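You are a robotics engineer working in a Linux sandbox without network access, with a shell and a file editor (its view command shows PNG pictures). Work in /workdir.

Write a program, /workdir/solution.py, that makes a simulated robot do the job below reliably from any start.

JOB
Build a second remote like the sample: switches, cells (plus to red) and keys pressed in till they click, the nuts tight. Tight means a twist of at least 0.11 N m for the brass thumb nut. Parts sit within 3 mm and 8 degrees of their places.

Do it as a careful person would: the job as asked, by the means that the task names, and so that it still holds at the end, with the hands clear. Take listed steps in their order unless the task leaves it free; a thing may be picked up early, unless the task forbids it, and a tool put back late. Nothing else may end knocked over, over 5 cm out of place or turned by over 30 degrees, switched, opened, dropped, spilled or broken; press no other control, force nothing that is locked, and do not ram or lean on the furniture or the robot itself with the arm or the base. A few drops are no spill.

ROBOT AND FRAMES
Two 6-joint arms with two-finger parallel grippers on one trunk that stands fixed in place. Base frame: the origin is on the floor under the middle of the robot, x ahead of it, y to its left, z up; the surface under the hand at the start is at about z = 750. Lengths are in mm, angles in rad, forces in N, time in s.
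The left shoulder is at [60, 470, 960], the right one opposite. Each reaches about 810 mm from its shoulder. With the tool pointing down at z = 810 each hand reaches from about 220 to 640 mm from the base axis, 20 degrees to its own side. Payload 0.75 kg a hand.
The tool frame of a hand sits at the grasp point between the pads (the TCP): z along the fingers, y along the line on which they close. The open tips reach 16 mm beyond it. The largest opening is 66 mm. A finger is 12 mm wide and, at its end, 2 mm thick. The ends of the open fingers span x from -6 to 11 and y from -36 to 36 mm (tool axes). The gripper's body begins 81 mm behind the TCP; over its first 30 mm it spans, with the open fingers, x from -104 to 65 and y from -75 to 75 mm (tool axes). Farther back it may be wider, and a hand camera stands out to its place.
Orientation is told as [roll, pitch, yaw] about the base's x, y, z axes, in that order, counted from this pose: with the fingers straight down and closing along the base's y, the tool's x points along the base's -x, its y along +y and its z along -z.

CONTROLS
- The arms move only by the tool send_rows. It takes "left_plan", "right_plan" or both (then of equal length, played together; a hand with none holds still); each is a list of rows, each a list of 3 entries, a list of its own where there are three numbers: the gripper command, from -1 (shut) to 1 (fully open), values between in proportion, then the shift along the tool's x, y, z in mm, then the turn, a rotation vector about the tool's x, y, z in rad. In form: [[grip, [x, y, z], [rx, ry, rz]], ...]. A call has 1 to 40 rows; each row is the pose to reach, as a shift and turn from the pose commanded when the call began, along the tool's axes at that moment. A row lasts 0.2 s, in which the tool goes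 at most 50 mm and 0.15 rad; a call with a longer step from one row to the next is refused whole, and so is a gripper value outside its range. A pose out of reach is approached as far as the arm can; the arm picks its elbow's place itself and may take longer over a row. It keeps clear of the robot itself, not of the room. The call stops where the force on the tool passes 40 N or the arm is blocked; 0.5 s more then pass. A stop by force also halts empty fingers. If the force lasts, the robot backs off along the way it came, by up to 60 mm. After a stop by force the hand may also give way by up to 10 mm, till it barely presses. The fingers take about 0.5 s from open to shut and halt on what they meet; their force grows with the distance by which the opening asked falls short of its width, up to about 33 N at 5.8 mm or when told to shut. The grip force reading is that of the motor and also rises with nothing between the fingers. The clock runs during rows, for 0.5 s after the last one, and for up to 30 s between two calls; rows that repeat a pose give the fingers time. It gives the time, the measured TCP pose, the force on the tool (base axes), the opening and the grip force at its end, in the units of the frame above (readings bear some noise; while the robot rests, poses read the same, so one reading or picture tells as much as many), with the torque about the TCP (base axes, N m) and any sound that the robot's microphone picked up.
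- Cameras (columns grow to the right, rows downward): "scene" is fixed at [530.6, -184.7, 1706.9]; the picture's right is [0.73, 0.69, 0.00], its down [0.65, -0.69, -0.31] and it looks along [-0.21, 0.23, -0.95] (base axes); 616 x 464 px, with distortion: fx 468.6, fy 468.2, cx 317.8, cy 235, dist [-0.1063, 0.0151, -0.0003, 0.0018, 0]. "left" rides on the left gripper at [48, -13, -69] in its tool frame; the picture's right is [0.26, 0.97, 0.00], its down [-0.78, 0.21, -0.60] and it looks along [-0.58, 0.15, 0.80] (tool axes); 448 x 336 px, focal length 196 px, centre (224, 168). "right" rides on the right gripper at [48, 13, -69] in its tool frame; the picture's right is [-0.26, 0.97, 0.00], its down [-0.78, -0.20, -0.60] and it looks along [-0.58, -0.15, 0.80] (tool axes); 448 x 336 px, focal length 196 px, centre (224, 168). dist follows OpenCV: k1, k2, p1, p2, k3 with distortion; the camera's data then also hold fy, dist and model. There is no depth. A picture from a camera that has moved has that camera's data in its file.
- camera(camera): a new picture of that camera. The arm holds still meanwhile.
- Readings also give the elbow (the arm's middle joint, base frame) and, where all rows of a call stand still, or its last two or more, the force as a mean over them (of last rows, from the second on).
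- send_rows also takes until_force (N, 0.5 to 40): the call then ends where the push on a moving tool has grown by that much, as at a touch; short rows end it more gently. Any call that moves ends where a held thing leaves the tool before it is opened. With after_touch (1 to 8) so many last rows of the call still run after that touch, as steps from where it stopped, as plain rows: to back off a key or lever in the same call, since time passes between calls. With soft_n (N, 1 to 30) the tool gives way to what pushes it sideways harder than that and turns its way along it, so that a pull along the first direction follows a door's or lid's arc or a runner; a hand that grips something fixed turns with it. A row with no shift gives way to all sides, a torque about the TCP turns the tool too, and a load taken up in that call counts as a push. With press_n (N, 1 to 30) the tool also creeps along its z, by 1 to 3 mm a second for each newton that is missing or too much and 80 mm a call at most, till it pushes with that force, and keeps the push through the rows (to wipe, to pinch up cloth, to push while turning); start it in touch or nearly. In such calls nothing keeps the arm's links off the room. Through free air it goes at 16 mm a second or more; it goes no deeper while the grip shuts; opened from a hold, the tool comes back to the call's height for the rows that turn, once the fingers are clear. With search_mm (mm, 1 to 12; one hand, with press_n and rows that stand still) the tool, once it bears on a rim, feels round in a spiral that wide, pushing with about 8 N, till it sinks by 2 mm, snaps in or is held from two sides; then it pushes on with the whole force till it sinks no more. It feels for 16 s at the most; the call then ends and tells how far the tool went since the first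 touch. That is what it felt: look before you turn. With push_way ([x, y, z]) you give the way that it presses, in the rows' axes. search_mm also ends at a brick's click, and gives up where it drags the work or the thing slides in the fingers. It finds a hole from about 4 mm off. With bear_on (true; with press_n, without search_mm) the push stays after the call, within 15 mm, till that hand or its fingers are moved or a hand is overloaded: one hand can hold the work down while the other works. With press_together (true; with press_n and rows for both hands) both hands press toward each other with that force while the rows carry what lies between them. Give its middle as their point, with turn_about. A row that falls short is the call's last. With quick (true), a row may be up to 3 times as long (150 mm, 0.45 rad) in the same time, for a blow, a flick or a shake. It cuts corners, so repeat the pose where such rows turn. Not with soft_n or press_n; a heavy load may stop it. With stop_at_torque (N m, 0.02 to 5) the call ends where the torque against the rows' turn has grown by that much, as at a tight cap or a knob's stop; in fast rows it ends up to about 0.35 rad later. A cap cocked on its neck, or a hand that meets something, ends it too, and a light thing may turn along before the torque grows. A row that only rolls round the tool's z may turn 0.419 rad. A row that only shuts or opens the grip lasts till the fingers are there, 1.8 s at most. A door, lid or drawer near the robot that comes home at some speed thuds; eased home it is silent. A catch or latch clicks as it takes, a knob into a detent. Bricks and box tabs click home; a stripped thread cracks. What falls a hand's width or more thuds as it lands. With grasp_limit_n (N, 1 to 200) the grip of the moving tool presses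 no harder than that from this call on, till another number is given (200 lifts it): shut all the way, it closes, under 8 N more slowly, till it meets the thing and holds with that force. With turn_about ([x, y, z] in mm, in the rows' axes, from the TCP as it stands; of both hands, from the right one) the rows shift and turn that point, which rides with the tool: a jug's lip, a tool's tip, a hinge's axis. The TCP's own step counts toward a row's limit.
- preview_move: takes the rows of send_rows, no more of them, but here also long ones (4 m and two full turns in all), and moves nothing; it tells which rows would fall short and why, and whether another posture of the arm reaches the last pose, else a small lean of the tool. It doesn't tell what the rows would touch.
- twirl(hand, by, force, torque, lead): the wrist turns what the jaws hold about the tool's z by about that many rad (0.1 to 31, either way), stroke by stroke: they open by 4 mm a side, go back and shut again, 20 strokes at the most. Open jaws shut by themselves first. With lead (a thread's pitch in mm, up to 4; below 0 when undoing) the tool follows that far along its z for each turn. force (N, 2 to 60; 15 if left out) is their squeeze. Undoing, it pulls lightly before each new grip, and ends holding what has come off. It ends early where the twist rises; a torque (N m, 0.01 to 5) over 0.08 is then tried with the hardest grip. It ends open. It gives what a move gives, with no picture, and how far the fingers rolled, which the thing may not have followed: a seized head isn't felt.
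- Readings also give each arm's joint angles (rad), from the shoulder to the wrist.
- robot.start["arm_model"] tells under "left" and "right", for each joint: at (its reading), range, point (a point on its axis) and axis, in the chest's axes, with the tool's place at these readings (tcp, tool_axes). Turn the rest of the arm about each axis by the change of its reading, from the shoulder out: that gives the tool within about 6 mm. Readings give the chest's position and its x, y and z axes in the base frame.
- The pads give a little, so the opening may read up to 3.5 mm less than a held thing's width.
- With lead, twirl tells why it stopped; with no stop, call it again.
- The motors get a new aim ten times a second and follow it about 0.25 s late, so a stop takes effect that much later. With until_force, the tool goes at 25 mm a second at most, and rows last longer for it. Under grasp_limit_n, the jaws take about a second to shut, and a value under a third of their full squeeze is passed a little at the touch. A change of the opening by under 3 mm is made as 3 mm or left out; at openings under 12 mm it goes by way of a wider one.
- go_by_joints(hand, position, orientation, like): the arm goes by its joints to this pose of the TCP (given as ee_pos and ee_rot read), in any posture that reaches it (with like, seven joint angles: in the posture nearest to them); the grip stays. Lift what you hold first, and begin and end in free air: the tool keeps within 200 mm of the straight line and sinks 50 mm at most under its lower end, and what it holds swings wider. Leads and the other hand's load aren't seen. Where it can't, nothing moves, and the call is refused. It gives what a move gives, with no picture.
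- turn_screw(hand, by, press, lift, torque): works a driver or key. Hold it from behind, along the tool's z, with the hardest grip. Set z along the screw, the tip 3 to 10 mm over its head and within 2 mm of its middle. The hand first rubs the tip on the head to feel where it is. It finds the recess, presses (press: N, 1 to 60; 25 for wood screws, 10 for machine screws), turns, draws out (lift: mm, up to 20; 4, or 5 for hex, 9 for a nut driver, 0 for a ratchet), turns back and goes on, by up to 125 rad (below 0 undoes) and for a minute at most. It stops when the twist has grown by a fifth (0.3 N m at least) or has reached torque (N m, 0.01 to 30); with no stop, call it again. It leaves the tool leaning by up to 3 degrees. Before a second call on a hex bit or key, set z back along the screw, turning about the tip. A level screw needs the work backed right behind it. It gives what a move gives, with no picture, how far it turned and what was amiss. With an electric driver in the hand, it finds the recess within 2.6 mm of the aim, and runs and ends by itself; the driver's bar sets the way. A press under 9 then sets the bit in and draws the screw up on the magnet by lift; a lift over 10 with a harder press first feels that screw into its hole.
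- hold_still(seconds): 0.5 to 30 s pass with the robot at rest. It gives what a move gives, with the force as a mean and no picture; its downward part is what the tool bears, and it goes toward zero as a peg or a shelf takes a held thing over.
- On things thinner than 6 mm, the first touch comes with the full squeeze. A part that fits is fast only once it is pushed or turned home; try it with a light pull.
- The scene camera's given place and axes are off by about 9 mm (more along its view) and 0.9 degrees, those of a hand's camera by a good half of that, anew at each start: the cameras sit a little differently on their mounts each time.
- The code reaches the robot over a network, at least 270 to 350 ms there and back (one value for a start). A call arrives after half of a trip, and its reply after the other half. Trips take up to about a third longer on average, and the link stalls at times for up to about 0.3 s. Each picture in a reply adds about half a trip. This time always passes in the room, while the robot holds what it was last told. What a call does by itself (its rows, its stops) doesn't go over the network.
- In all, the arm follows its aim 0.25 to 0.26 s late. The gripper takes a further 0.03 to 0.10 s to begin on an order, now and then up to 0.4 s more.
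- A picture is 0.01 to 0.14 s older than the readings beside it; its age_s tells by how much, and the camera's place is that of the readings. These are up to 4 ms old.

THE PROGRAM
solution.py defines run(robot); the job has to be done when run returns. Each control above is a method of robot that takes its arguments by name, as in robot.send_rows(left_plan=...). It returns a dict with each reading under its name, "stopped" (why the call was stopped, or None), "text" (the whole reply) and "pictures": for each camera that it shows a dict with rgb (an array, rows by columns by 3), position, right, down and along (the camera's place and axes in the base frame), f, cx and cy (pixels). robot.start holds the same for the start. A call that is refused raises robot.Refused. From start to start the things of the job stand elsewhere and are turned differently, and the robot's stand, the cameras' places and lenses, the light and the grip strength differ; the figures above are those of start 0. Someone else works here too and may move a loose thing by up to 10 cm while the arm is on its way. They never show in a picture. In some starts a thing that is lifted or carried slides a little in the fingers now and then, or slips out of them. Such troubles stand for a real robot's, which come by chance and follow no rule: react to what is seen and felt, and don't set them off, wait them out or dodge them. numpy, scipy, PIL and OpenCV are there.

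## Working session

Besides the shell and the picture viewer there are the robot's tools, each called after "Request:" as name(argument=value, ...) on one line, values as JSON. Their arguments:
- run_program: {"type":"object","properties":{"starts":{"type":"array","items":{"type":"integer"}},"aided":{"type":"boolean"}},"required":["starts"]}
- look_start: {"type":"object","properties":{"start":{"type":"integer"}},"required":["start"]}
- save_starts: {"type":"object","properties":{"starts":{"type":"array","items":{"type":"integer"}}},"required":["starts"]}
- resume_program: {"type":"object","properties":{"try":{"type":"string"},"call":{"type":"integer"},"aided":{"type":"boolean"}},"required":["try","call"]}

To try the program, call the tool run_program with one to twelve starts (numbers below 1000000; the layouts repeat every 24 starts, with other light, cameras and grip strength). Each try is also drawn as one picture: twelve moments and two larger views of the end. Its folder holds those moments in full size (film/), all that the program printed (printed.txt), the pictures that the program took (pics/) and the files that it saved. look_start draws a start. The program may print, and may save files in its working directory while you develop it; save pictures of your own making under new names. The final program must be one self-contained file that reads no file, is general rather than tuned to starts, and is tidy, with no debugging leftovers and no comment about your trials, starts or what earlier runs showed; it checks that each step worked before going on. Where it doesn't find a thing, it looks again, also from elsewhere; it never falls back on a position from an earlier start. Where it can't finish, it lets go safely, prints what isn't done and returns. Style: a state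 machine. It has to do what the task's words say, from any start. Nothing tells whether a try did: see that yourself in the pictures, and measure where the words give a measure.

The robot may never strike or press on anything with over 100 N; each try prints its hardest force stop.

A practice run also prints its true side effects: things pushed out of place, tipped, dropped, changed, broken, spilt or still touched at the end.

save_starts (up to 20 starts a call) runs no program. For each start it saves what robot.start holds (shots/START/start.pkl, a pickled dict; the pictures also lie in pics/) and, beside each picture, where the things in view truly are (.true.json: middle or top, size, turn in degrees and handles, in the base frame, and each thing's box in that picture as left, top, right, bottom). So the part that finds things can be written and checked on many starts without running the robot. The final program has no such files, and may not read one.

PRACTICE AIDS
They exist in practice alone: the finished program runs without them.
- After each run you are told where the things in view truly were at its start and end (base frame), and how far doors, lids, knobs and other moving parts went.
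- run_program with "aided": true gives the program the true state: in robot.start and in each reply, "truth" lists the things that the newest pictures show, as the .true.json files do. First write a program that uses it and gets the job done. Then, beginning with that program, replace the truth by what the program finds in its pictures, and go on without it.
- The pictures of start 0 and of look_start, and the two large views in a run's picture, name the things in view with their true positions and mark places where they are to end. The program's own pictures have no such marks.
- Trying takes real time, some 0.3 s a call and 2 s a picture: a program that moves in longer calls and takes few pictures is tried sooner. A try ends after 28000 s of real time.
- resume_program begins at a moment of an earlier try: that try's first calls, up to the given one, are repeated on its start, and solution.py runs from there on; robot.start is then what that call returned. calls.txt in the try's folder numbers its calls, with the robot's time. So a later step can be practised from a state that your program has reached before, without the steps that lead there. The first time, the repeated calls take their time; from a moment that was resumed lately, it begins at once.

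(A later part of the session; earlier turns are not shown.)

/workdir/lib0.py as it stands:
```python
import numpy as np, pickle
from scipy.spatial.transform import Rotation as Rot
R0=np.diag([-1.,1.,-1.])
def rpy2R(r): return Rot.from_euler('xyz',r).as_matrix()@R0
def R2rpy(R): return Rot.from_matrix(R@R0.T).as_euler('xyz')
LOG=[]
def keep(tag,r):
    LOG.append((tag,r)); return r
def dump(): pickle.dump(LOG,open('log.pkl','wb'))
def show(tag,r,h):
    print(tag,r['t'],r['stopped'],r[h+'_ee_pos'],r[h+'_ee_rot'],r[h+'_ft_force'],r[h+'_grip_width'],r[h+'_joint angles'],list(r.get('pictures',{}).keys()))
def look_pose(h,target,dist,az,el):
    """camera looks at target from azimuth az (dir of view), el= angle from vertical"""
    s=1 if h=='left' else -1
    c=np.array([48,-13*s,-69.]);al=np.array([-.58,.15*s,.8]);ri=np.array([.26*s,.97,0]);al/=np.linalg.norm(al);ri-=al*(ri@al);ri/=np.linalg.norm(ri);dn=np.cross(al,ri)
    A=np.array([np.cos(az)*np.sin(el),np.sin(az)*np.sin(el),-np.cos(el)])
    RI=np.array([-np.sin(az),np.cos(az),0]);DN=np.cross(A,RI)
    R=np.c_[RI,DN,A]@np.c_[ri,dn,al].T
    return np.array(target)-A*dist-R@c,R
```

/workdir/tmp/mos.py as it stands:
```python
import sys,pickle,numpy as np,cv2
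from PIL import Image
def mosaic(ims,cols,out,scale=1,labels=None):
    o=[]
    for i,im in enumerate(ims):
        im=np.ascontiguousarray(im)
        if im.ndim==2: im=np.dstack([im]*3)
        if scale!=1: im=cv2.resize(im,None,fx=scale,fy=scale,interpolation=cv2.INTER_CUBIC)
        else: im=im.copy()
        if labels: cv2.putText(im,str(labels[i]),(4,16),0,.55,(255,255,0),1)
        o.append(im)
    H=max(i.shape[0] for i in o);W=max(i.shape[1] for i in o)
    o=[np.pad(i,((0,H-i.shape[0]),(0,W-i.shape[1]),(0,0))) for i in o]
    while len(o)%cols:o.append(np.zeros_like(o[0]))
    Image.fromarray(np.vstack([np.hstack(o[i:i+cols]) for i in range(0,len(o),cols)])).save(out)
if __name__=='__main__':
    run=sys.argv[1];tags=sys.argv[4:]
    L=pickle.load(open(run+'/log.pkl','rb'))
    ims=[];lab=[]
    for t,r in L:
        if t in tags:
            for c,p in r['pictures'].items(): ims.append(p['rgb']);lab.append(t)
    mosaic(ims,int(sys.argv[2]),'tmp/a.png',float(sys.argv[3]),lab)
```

View /workdir/tmp/a.png

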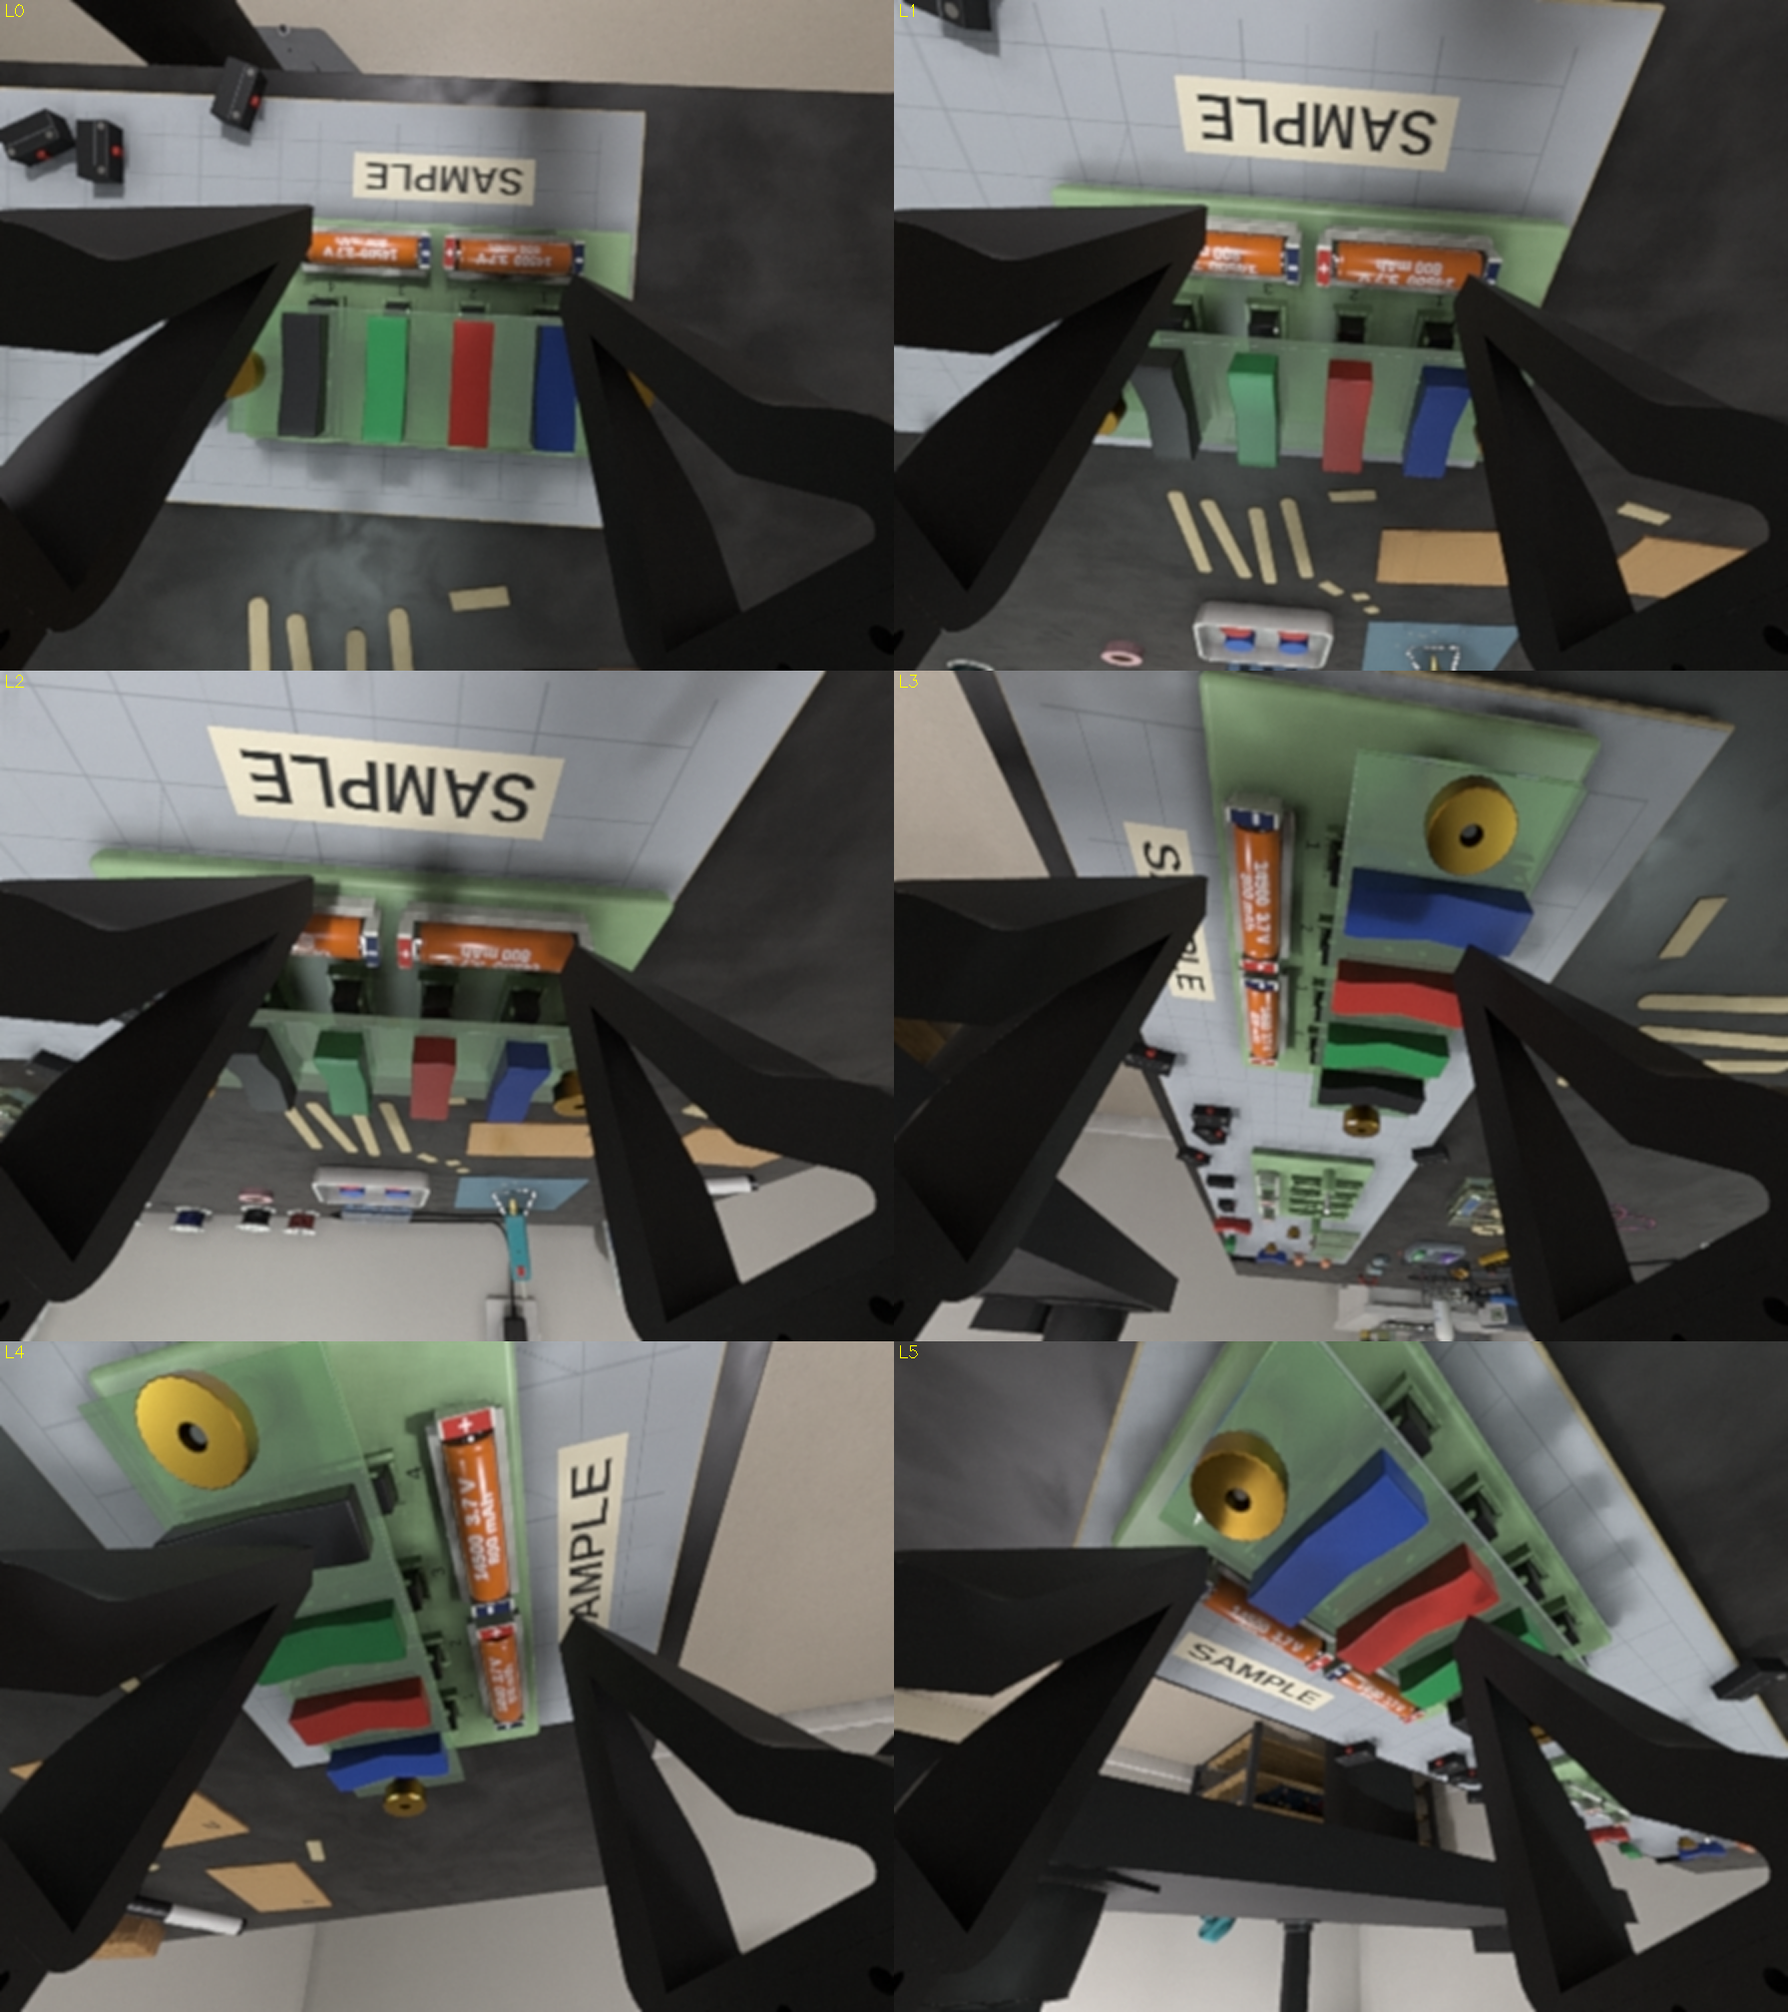

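```bash
cd /workdir; python3 tmp/mos.py runs/004_start8 2 2 L6 L7 L8 L9 L10 L11; cp tmp/a.png tmp/b.png;  python3 tmp/mos.py runs/004_start8 2 2 R1 R2 R3 R4 R5 R7
```

```text
(no output)
```

View /workdir/tmp/b.png

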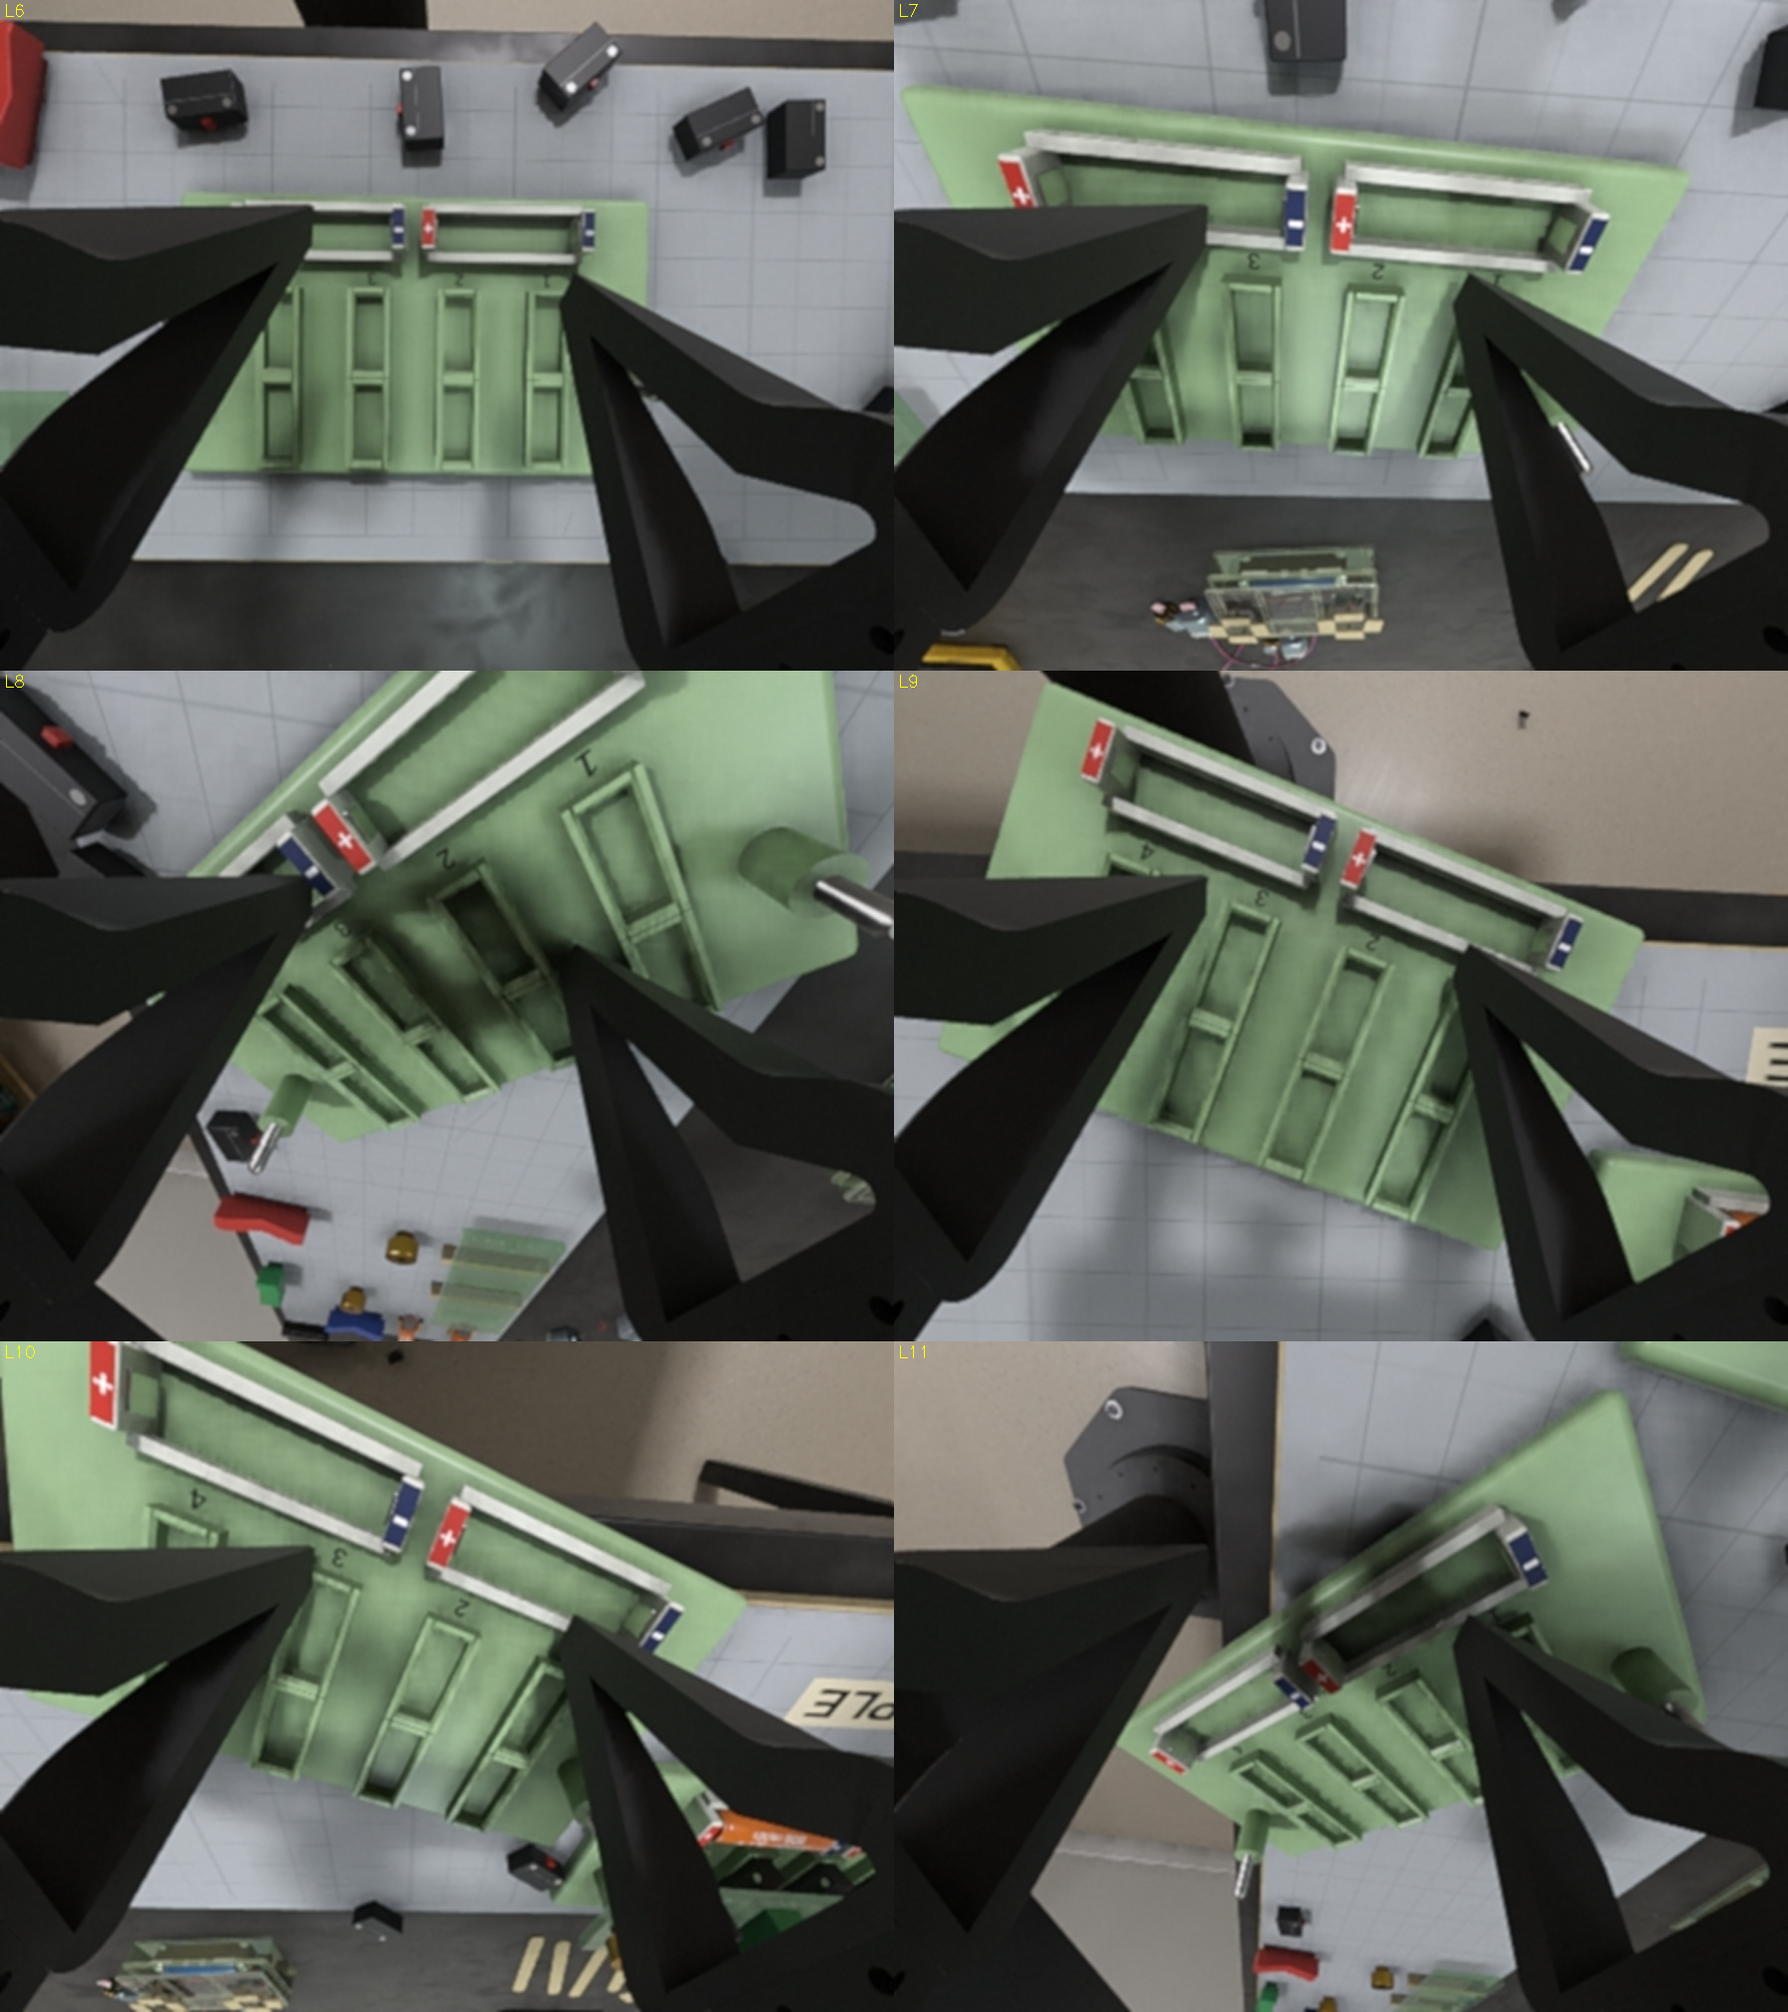

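View /workdir/tmp/a.png

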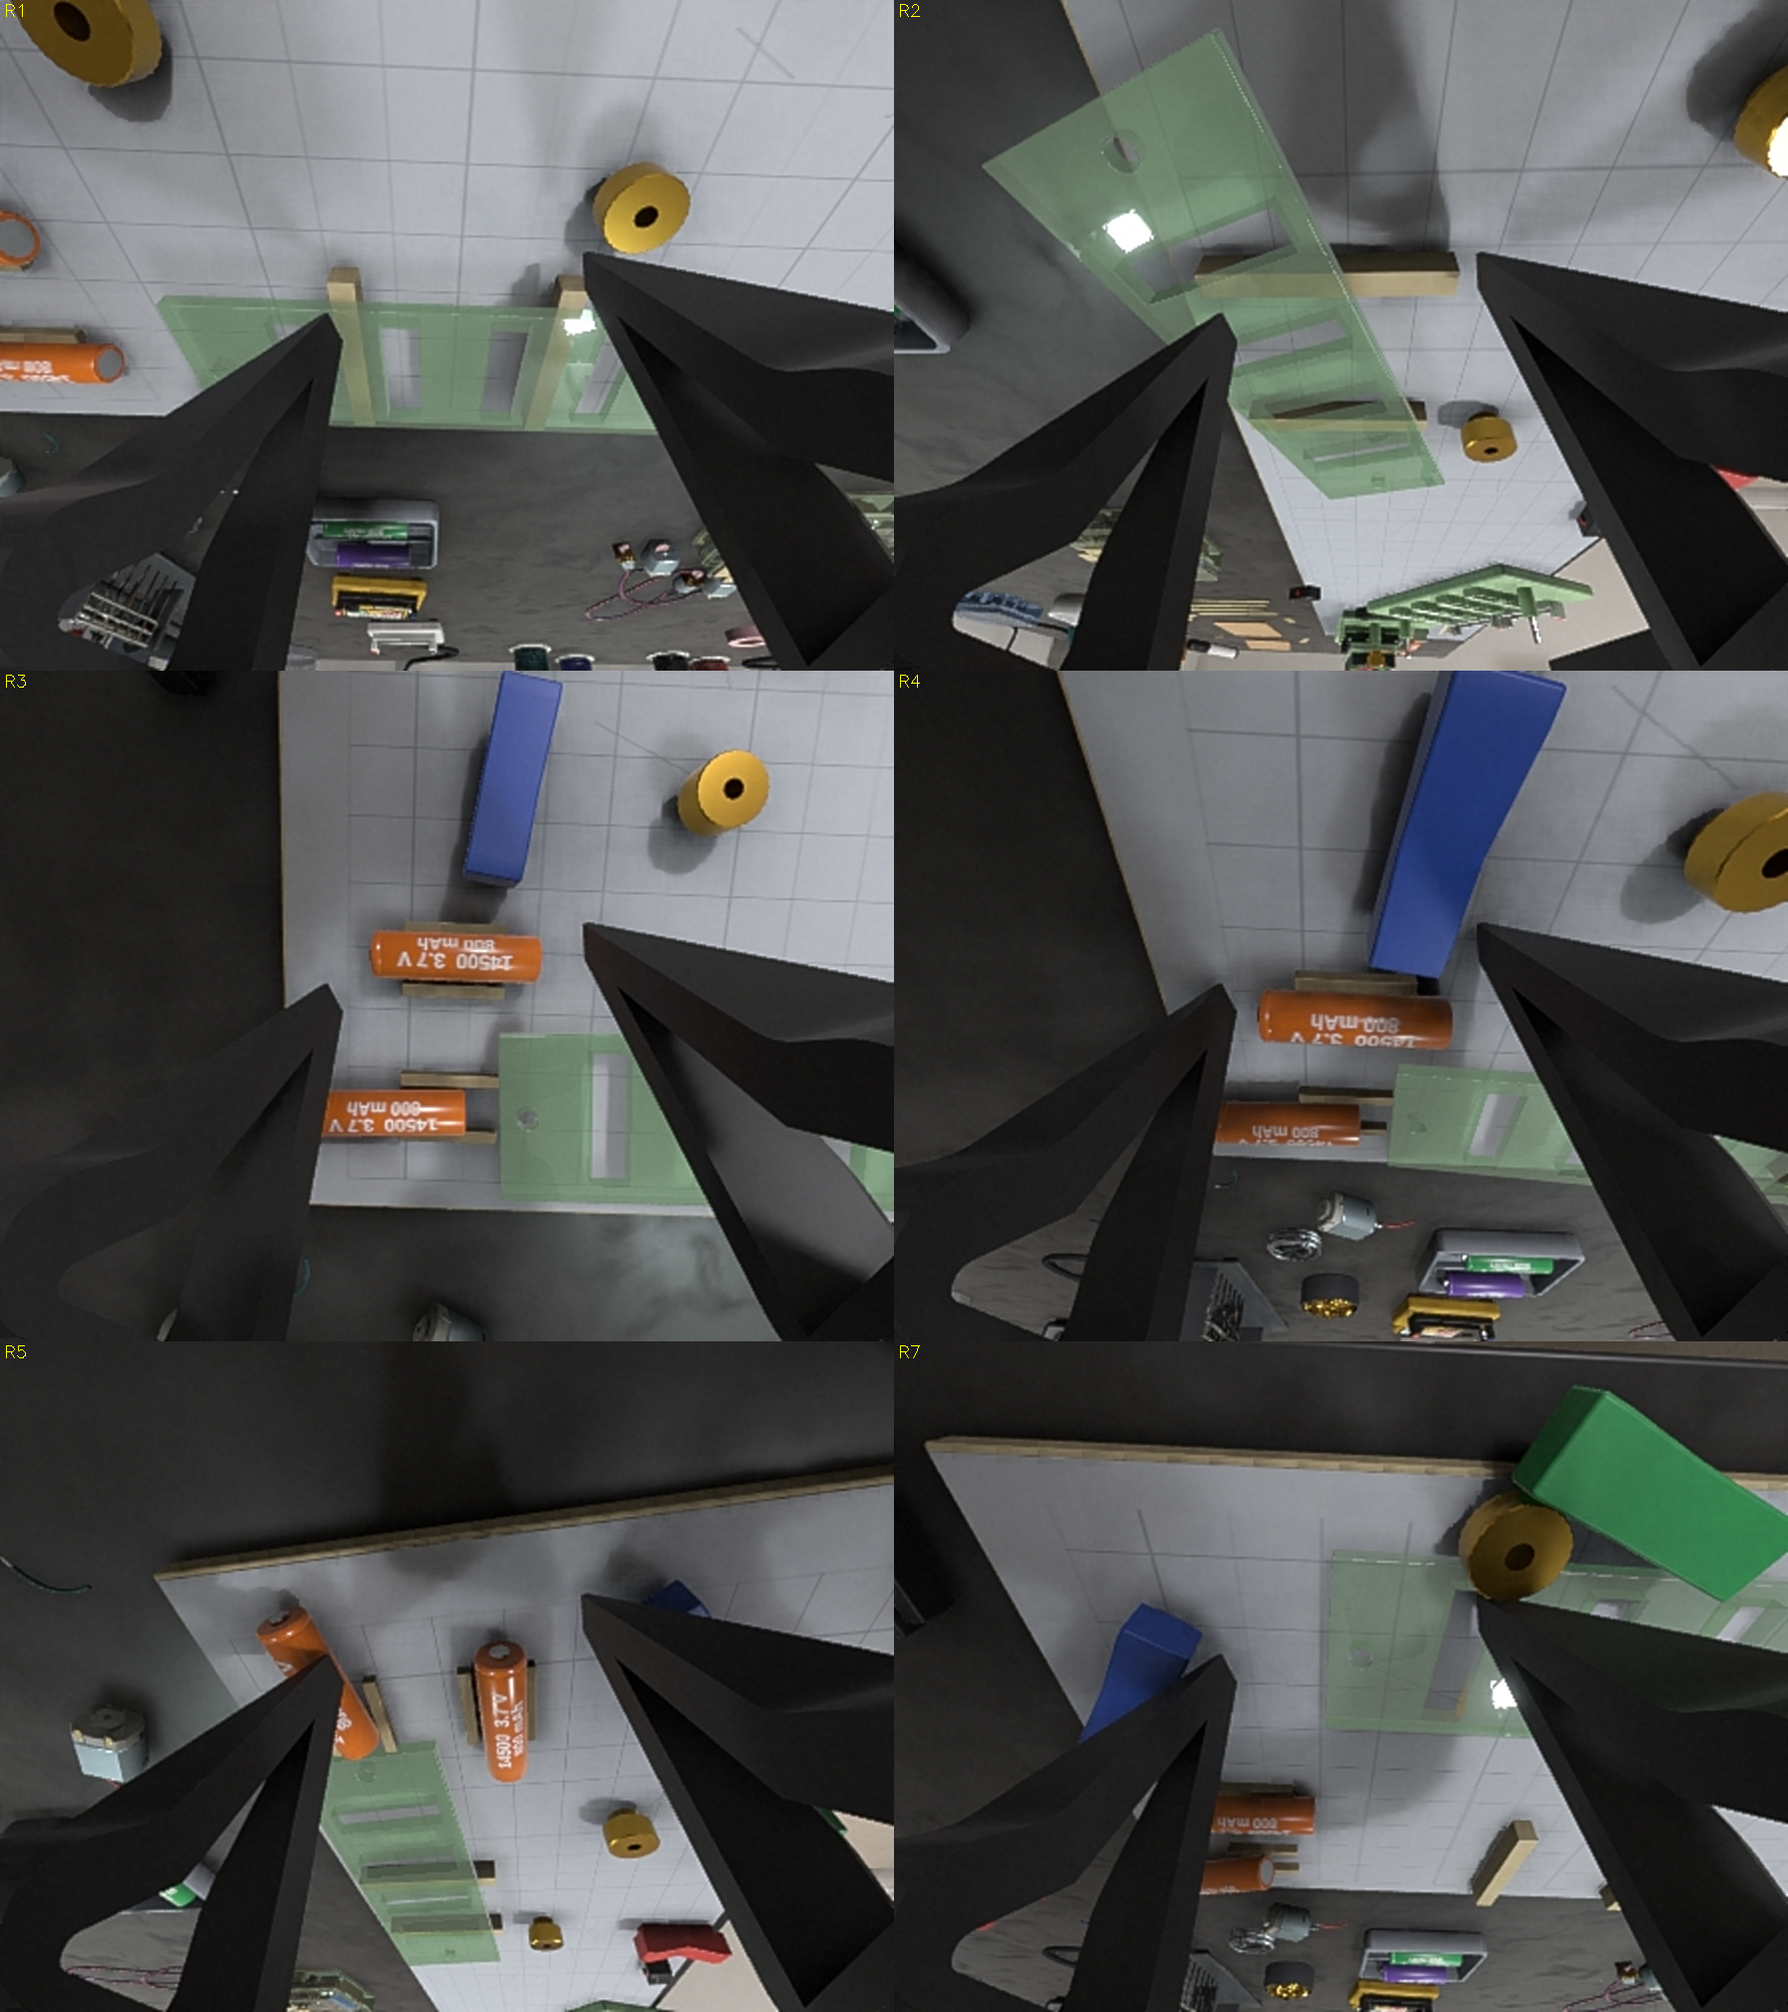

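```bash
cd /workdir; cat > tmp/k0.py <<'E'
import pickle,sys,numpy as np
sys.path.insert(0,'.')
from lib0 import *
np.set_printoptions(precision=3,suppress=True,linewidth=160)
L=pickle.load(open('runs/004_start8/log.pkl','rb'))
S=L[0][1]
def fk(m,q):
    R=np.eye(3);t=np.zeros(3)
    for i in range(7):
        if i==2: continue
        a=np.array(m['axis'][i]);a/=np.linalg.norm(a);p=np.array(m['point'][i])
        Ri=Rot.from_rotvec(a*(q[i]-m['at'][i])).as_matrix()
        t=t+R@(p-Ri@p);R=R@Ri
    return R@np.array(m['tcp'])+t+[0,0,960],R@np.array(m['tool_axes']).T
print(L[1][1].keys())
for tag,r in L[1:-1]:
    h='left' if tag[0]=='L' else 'right'
    if h+'_joint angles' not in r: print(r.keys());break
    p,R=fk(S['arm_model'][h],r[h+'_joint angles'])
    print(tag,p-r[h+'_ee_pos'],Rot.from_matrix(R@rpy2R(r[h+'_ee_rot']).T).as_rotvec())
for h in ['left','right']:
    m=S['arm_model'][h]
    R=np.eye(3);t=np.zeros(3)
    for i in range(7):
        if i==2: continue
        a=np.array(m['axis'][i]);a/=np.linalg.norm(a);p=np.array(m['point'][i])
        print(R@p+t,R@a)
        Ri=Rot.from_rotvec(a*(0-m['at'][i])).as_matrix()
        t=t+R@(p-Ri@p);R=R@Ri
    print(fk(m,np.zeros(7)))
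E
python3 tmp/k0.py; cat runs/004_start8/pics/004_left.json
```

```text
dict_keys(['stopped', 'text', 'taken', 'truth', 'pictures'])
dict_keys(['stopped', 'text', 'taken', 'truth', 'pictures'])
[ 60.  470.  -48.1] [ 0.  0. -1.]
[ 60. 470.   0.] [-0.  1.  0.]
[119.491 470.022 300.024] [-0.  1.  0.]
[119.565 470.032 500.085] [-0. -0. -1.]
[119.497 469.95  600.079] [-0.  1. -0.]
[119.532 470.056 704.888] [ 0. -0. -1.]
(array([ 119.441,  470.037, 1759.895]), array([[ 1.   ,  0.001, -0.001],
       [-0.001,  1.   ,  0.   ],
       [ 0.001, -0.   ,  1.   ]]))
[  60. -470.  -48.] [0. 0. 1.]
[  60. -470.    0.] [-0.  1.  0.]
[ 119.608 -470.023  300.001] [-0.  1.  0.]
[ 119.587 -470.007  499.989] [0. 0. 1.]
[ 119.677 -470.031  599.944] [-0.  1. -0.]
[ 119.73  -469.998  704.651] [0. 0. 1.]
(array([ 119.562, -469.988, 1759.655]), array([[ 1.   , -0.001, -0.001],
       [ 0.001,  1.   ,  0.   ],
       [ 0.001, -0.   ,  1.   ]]))
{"position": [413.8, 428.9, 949.2], "right": [0.0024, 1.0, 0.0039], "down": [0.9956, -0.0027, 0.0935], "along": [0.0935, 0.0037, -0.9956], "f": 195.6, "cx": 224.0, "cy": 168.0, "age_s": 0.04}
```

```bash
cd /workdir; cat >> lib0.py <<'E'
def rx(a): return Rot.from_rotvec([a,0,0]).as_matrix()
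def ry(a): return Rot.from_rotvec([0,a,0]).as_matrix()
def rz(a): return Rot.from_rotvec([0,0,a]).as_matrix()
def fk(h,q):
    s=-1 if h=='left' else 1
    p=np.array([60,-470.*s,960]);R=rz(s*q[0])@ry(q[1])
    p=p+R@[59.55,0,300];R=R@ry(q[2])
    p=p+R@[0,0,300];R=R@rz(s*q[3])@ry(q[4])@rz(s*q[5])
    return p+R@[0,0,200],R
def jq(r,h): return np.delete(np.array(r[h+'_joint angles']),2)
def jac(h,q):
    p,R=fk(h,q);J=np.zeros((6,6))
    for i in range(6):
        d=np.array(q,float);d[i]+=1e-5;p2,R2=fk(h,d)
        J[:3,i]=(p2-p)/1e-5;J[3:,i]=Rot.from_matrix(R2@R.T).as_rotvec()/1e-5
    return J
def ik(h,p,R,q):
    q=np.array(q,float)
    for _ in range(20):
        p0,R0_=fk(h,q);e=np.r_[p-p0,Rot.from_matrix(R@R0_.T).as_rotvec()]
        if np.abs(e).max()<1e-7:break
        q+=np.linalg.solve(jac(h,q),e)
    return q
class Arm:
    def __init__(s,robot,h): s.robot=robot;s.h=h;s.g=1.
    def joints(s,p,R):
        r=s.robot.go_by_joints(hand=s.h,position=list(map(float,p)),orientation=list(map(float,R2rpy(R))))
        s.p=np.array(p,float);s.R=R;s.r=r;return r
    def to(s,p,R=None,g=None,v=30,w=.14,hold=0,tag='',**kw):
        R=s.R if R is None else R
        if g is not None:s.g=g
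        d=s.R.T@(np.array(p)-s.p);a=Rot.from_matrix(s.R.T@R).as_rotvec()
        n=max(1,int(np.ceil(max(np.linalg.norm(d)/v,np.linalg.norm(a)/w))))
        rows=[[s.g,list(d*min(1,(i+1)/n)),list(a*min(1,(i+1)/n))] for i in range(n+hold)]
        r=s.robot.send_rows(**{s.h+'_plan':rows},**kw)
        s.p=np.array(p,float);s.R=R;s.r=r
        LOG.append(('move',dict(r,cmd=(s.p,s.R),hand=s.h,tag=tag)))
        return r
E
cat lib0.py > solution.py; cat >> solution.py <<'E'
import time
def run(robot):
    keep('start',robot.start)
    t0=time.time()
    A=Arm(robot,'left');B=Arm(robot,'right')
    B.joints([350,-350,950],R0)
    A.joints([420,120,900],R0)
    P=np.array([420,120,900.])
    r=A.to(P,hold=2,tag='hold');print(r['text'],r.keys(),list(r['pictures']))
    print(robot.preview_move(left_plan=[[1,[0,0,10],[0,0,0]],[1,[-300,0,10],[0,0,0]]]))
    for ax in range(3):
        for k in [2,4,6,8,10,12,14,12,10,8,6,4,2,0,-2,-4,-6,-8,-10,-12,-14,0]:
            d=np.zeros(3);d[ax]=k
            A.to(P+d,tag=f'{ax} {k}')
    print('T',time.time()-t0)
    for k in range(3):
        r=robot.hold_still(seconds=2);print(r['t'],r['left_ee_pos'])
    for g in [1,.6,.2,-.2,-.6,-.8,-1]:
        r=A.to(P,g=g,hold=2);print(g,r['left_grip_width'],r['left_grasp_force'])
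        keep(f'g{g}',robot.camera(camera='left'))
    print('T',time.time()-t0)
    dump()
E
```

```text
(no output)
```

Request:
run_program(starts=[8,32])

```text
start 8: the program ran to its end; ended at 98 s after 87 calls; force stops 0; side effects: none; picture: runs/005_start8/film.png
truly, at the start (base frame, mm): clear key plate middle [484.0, -120.0, 770.0], turned -90.0 degrees; key switch middle [343.0, 101.0, 764.0], turned 90.0 degrees; key switch middle [465.0, 304.0, 764.0], turned -35.0 degrees; key switch middle [326.0, 164.0, 764.0], turned 97.0 degrees; key switch middle [342.0, 16.0, 764.0], turned 11.0 degrees; key switch middle [323.0, 322.0, 764.0], turned 174.0 degrees; key switch middle [529.0, 221.0, 764.0], turned 7.0 degrees; key switch middle [347.0, 220.0, 764.0], turned -155.0 degrees; key switch middle [352.0, 253.0, 764.0], turned -83.0 degrees; orange cell middle [489.0, -265.0, 766.0], turned -90.0 degrees; orange cell middle [441.0, -265.0, 766.0], turned -90.0 degrees; brass thumb nut middle [393.0, -192.0, 766.0], turned -123.0 degrees; brass thumb nut middle [425.0, -77.0, 766.0], turned 70.0 degrees; blue rocker key middle [394.0, -252.0, 768.0], turned 81.0 degrees; red rocker key middle [344.0, -59.0, 768.0], turned 81.0 degrees; green rocker key middle [331.0, -178.0, 768.0], turned -5.0 degrees
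truly, at the end (base frame, mm): clear key plate middle [484.0, -120.0, 770.0], turned -90.0 degrees; key switch middle [343.0, 101.0, 764.0], turned 90.0 degrees; key switch middle [465.0, 304.0, 764.0], turned -35.0 degrees; key switch middle [326.0, 164.0, 764.0], turned 97.0 degrees; key switch middle [342.0, 16.0, 764.0], turned 11.0 degrees; key switch middle [323.0, 322.0, 764.0], turned 174.0 degrees; key switch middle [347.0, 220.0, 764.0], turned -155.0 degrees; key switch middle [352.0, 253.0, 764.0], turned -83.0 degrees; orange cell middle [489.0, -265.0, 766.0], turned -90.0 degrees; orange cell middle [441.0, -265.0, 766.0], turned -90.0 degrees; brass thumb nut middle [393.0, -192.0, 766.0], turned -123.0 degrees; brass thumb nut middle [425.0, -77.0, 766.0], turned 70.0 degrees; blue rocker key middle [394.0, -252.0, 768.0], turned 81.0 degrees; red rocker key middle [344.0, -59.0, 768.0], turned 81.0 degrees; green rocker key middle [331.0, -178.0, 768.0], turned -5.0 degrees; black rocker key middle [338.0, -348.0, 758.0], turned -102.0 degrees
t: 4.7
left_ee_pos: [418.9, 119.9, 897.5]
left_ee_rot: [0.003, 0.004, -0.001]
left_ft_force: [0.8, -1.0, 1.6]
left_mean force: [1.05, -1.47, 1.95]
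left_ft_torque: [0.12, 0.13, 0.01]
left_grip_width: 66.0
left_grasp_force: 0.0
left_joint angles: [0.773, 0.578, 0.0, 1.269, 0.0, 1.3, 0.77]
left_elbow: [212.8, 321.1, 1179.1]
right_ee_pos: [348.9, -349.6, 940.6]
right_ee_rot: [-0.016, 0.032, 0.0]
right_ft_force: [3.8, 1.9, -0.5]
right_mean force: [3.66, 1.94, -0.12]
right_ft_torque: [-0.09, 0.06, 0.0]
right_grip_width: 66.0
right_grasp_force: 0.0
right_joint angles: [0.396, -0.045, 0.0, 2.035, -0.002, 1.187, 0.396]
right_elbow: [101.8, -452.2, 1262.0]
left joints allow a turn about the tool's z of: [3.84, -2.269]
chest position: [-0.0, 0.1, 959.9]
chest axes: [[1.0, 0.0, 0.0], [0.0, 1.0, 0.0], [0.0, 0.0, 1.0]] dict_keys(['stopped', 'text', 't', 'left_ee_pos', 'left_ee_rot', 'left_ft_force', 'left_mean force', 'left_ft_torque', 'left_grip_width', 'left_grasp_force', 'left_joint angles', 'left_elbow', 'right_ee_pos', 'right_ee_rot', 'right_ft_force', 'right_mean force', 'right_ft_torque', 'right_grip_width', 'right_grasp_force', 'right_joint angles', 'right_elbow', "left joints allow a turn about the tool's z of", 'chest position', 'chest axes', 'pictures']) []
{'stopped': None, 'text': 'left hand would fall short: row 2 (row 2: the arm is stretched; short by 183.0 mm and 0.0 rad; no clear posture reaches the last pose from here)', 'left hand would fall short': 'row 2 (row 2: the arm is stretched; short by 183.0 mm and 0.0 rad; no clear posture reaches the last pose from here)', 'pictures': {}}
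T 96.21604347229004
78.0 [416.5, 122.8, 881.5]
80.9 [417.0, 122.5, 882.2]
83.7 [417.2, 122.3, 882.7]
1 66.0 0.1
0.6 53.0 0.0
0.2 40.0 0.0
-0.2 26.0 0.1
-0.6 13.0 0.0
-0.8 6.0 0.0
-1 0.0 23.4
T 130.5607888698578

start 32: the program ran to its end; ended at 101 s after 87 calls; force stops 0; side effects: none; picture: runs/005_start32/film.png
truly, at the start (base frame, mm): clear key plate middle [484.0, -120.0, 770.0], turned -90.0 degrees; key switch middle [343.0, 100.0, 764.0], turned 90.0 degrees; key switch middle [465.0, 304.0, 764.0], turned -35.0 degrees; key switch middle [326.0, 164.0, 764.0], turned 97.0 degrees; key switch middle [342.0, 16.0, 764.0], turned 11.0 degrees; key switch middle [323.0, 322.0, 764.0], turned 174.0 degrees; key switch middle [529.0, 221.0, 764.0], turned 7.0 degrees; key switch middle [348.0, 220.0, 764.0], turned -155.0 degrees; key switch middle [352.0, 253.0, 764.0], turned -83.0 degrees; orange cell middle [489.0, -265.0, 766.0], turned -90.0 degrees; orange cell middle [441.0, -265.0, 766.0], turned -90.0 degrees; brass thumb nut middle [393.0, -192.0, 766.0], turned -123.0 degrees; brass thumb nut middle [425.0, -77.0, 766.0], turned 70.0 degrees; blue rocker key middle [394.0, -252.0, 768.0], turned 81.0 degrees; red rocker key middle [344.0, -59.0, 768.0], turned 81.0 degrees; green rocker key middle [331.0, -178.0, 768.0], turned -5.0 degrees
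truly, at the end (base frame, mm): clear key plate middle [484.0, -120.0, 770.0], turned -90.0 degrees; key switch middle [343.0, 100.0, 764.0], turned 90.0 degrees; key switch middle [465.0, 304.0, 764.0], turned -35.0 degrees; key switch middle [326.0, 164.0, 764.0], turned 97.0 degrees; key switch middle [342.0, 16.0, 764.0], turned 11.0 degrees; key switch middle [323.0, 322.0, 764.0], turned 174.0 degrees; key switch middle [529.0, 221.0, 764.0], turned 7.0 degrees; key switch middle [348.0, 220.0, 764.0], turned -155.0 degrees; key switch middle [352.0, 253.0, 764.0], turned -83.0 degrees; orange cell middle [489.0, -265.0, 766.0], turned -90.0 degrees; orange cell middle [441.0, -265.0, 766.0], turned -90.0 degrees; brass thumb nut middle [393.0, -192.0, 766.0], turned -123.0 degrees; brass thumb nut middle [425.0, -77.0, 766.0], turned 70.0 degrees; blue rocker key middle [394.0, -252.0, 768.0], turned 81.0 degrees; red rocker key middle [344.0, -59.0, 768.0], turned 81.0 degrees; green rocker key middle [331.0, -178.0, 768.0], turned -5.0 degrees
t: 4.4
left_ee_pos: [418.6, 119.7, 897.1]
left_ee_rot: [0.003, 0.005, 0.002]
left_ft_force: [-0.2, -0.7, 2.7]
left_mean force: [0.81, -0.78, 1.79]
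left_ft_torque: [0.09, 0.11, 0.03]
left_grip_width: 66.0
left_grasp_force: 0.1
left_joint angles: [0.773, 0.578, 0.0, 1.269, 0.002, 1.3, 0.775]
left_elbow: [213.1, 321.0, 1178.9]
right_ee_pos: [348.7, -349.9, 940.4]
right_ee_rot: [-0.014, 0.033, 0.002]
right_ft_force: [4.0, 1.2, 0.2]
right_mean force: [3.67, 2.01, -0.06]
right_ft_torque: [-0.05, 0.08, -0.01]
right_grip_width: 66.0
right_grasp_force: 0.0
right_joint angles: [0.394, -0.045, 0.0, 2.037, 0.0, 1.187, 0.391]
right_elbow: [101.9, -452.0, 1262.0]
left joints allow a turn about the tool's z of: [3.84, -2.269]
chest position: [0.0, 0.0, 960.1]
chest axes: [[1.0, 0.0, 0.0], [0.0, 1.0, 0.0], [0.0, 0.0, 1.0]] dict_keys(['stopped', 'text', 't', 'left_ee_pos', 'left_ee_rot', 'left_ft_force', 'left_mean force', 'left_ft_torque', 'left_grip_width', 'left_grasp_force', 'left_joint angles', 'left_elbow', 'right_ee_pos', 'right_ee_rot', 'right_ft_force', 'right_mean force', 'right_ft_torque', 'right_grip_width', 'right_grasp_force', 'right_joint angles', 'right_elbow', "left joints allow a turn about the tool's z of", 'chest position', 'chest axes', 'pictures']) []
{'stopped': None, 'text': 'left hand would fall short: row 2 (row 2: the arm is stretched; short by 183.0 mm and 0.0 rad; no clear posture reaches the last pose from here)', 'left hand would fall short': 'row 2 (row 2: the arm is stretched; short by 183.0 mm and 0.0 rad; no clear posture reaches the last pose from here)', 'pictures': {}}
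T 99.46878099441528
79.2 [416.1, 123.5, 881.3]
82.1 [416.6, 123.2, 882.3]
85.0 [416.7, 123.1, 882.9]
1 66.0 0.0
0.6 53.0 0.2
0.2 40.0 0.0
-0.2 26.0 0.1
-0.6 13.0 0.0
-0.8 6.0 0.1
-1 0.0 25.3
T 131.08280086517334
```

```bash
cd /workdir; ls runs
```

```text
002_start1
004_start8
005_start32
005_start8
```

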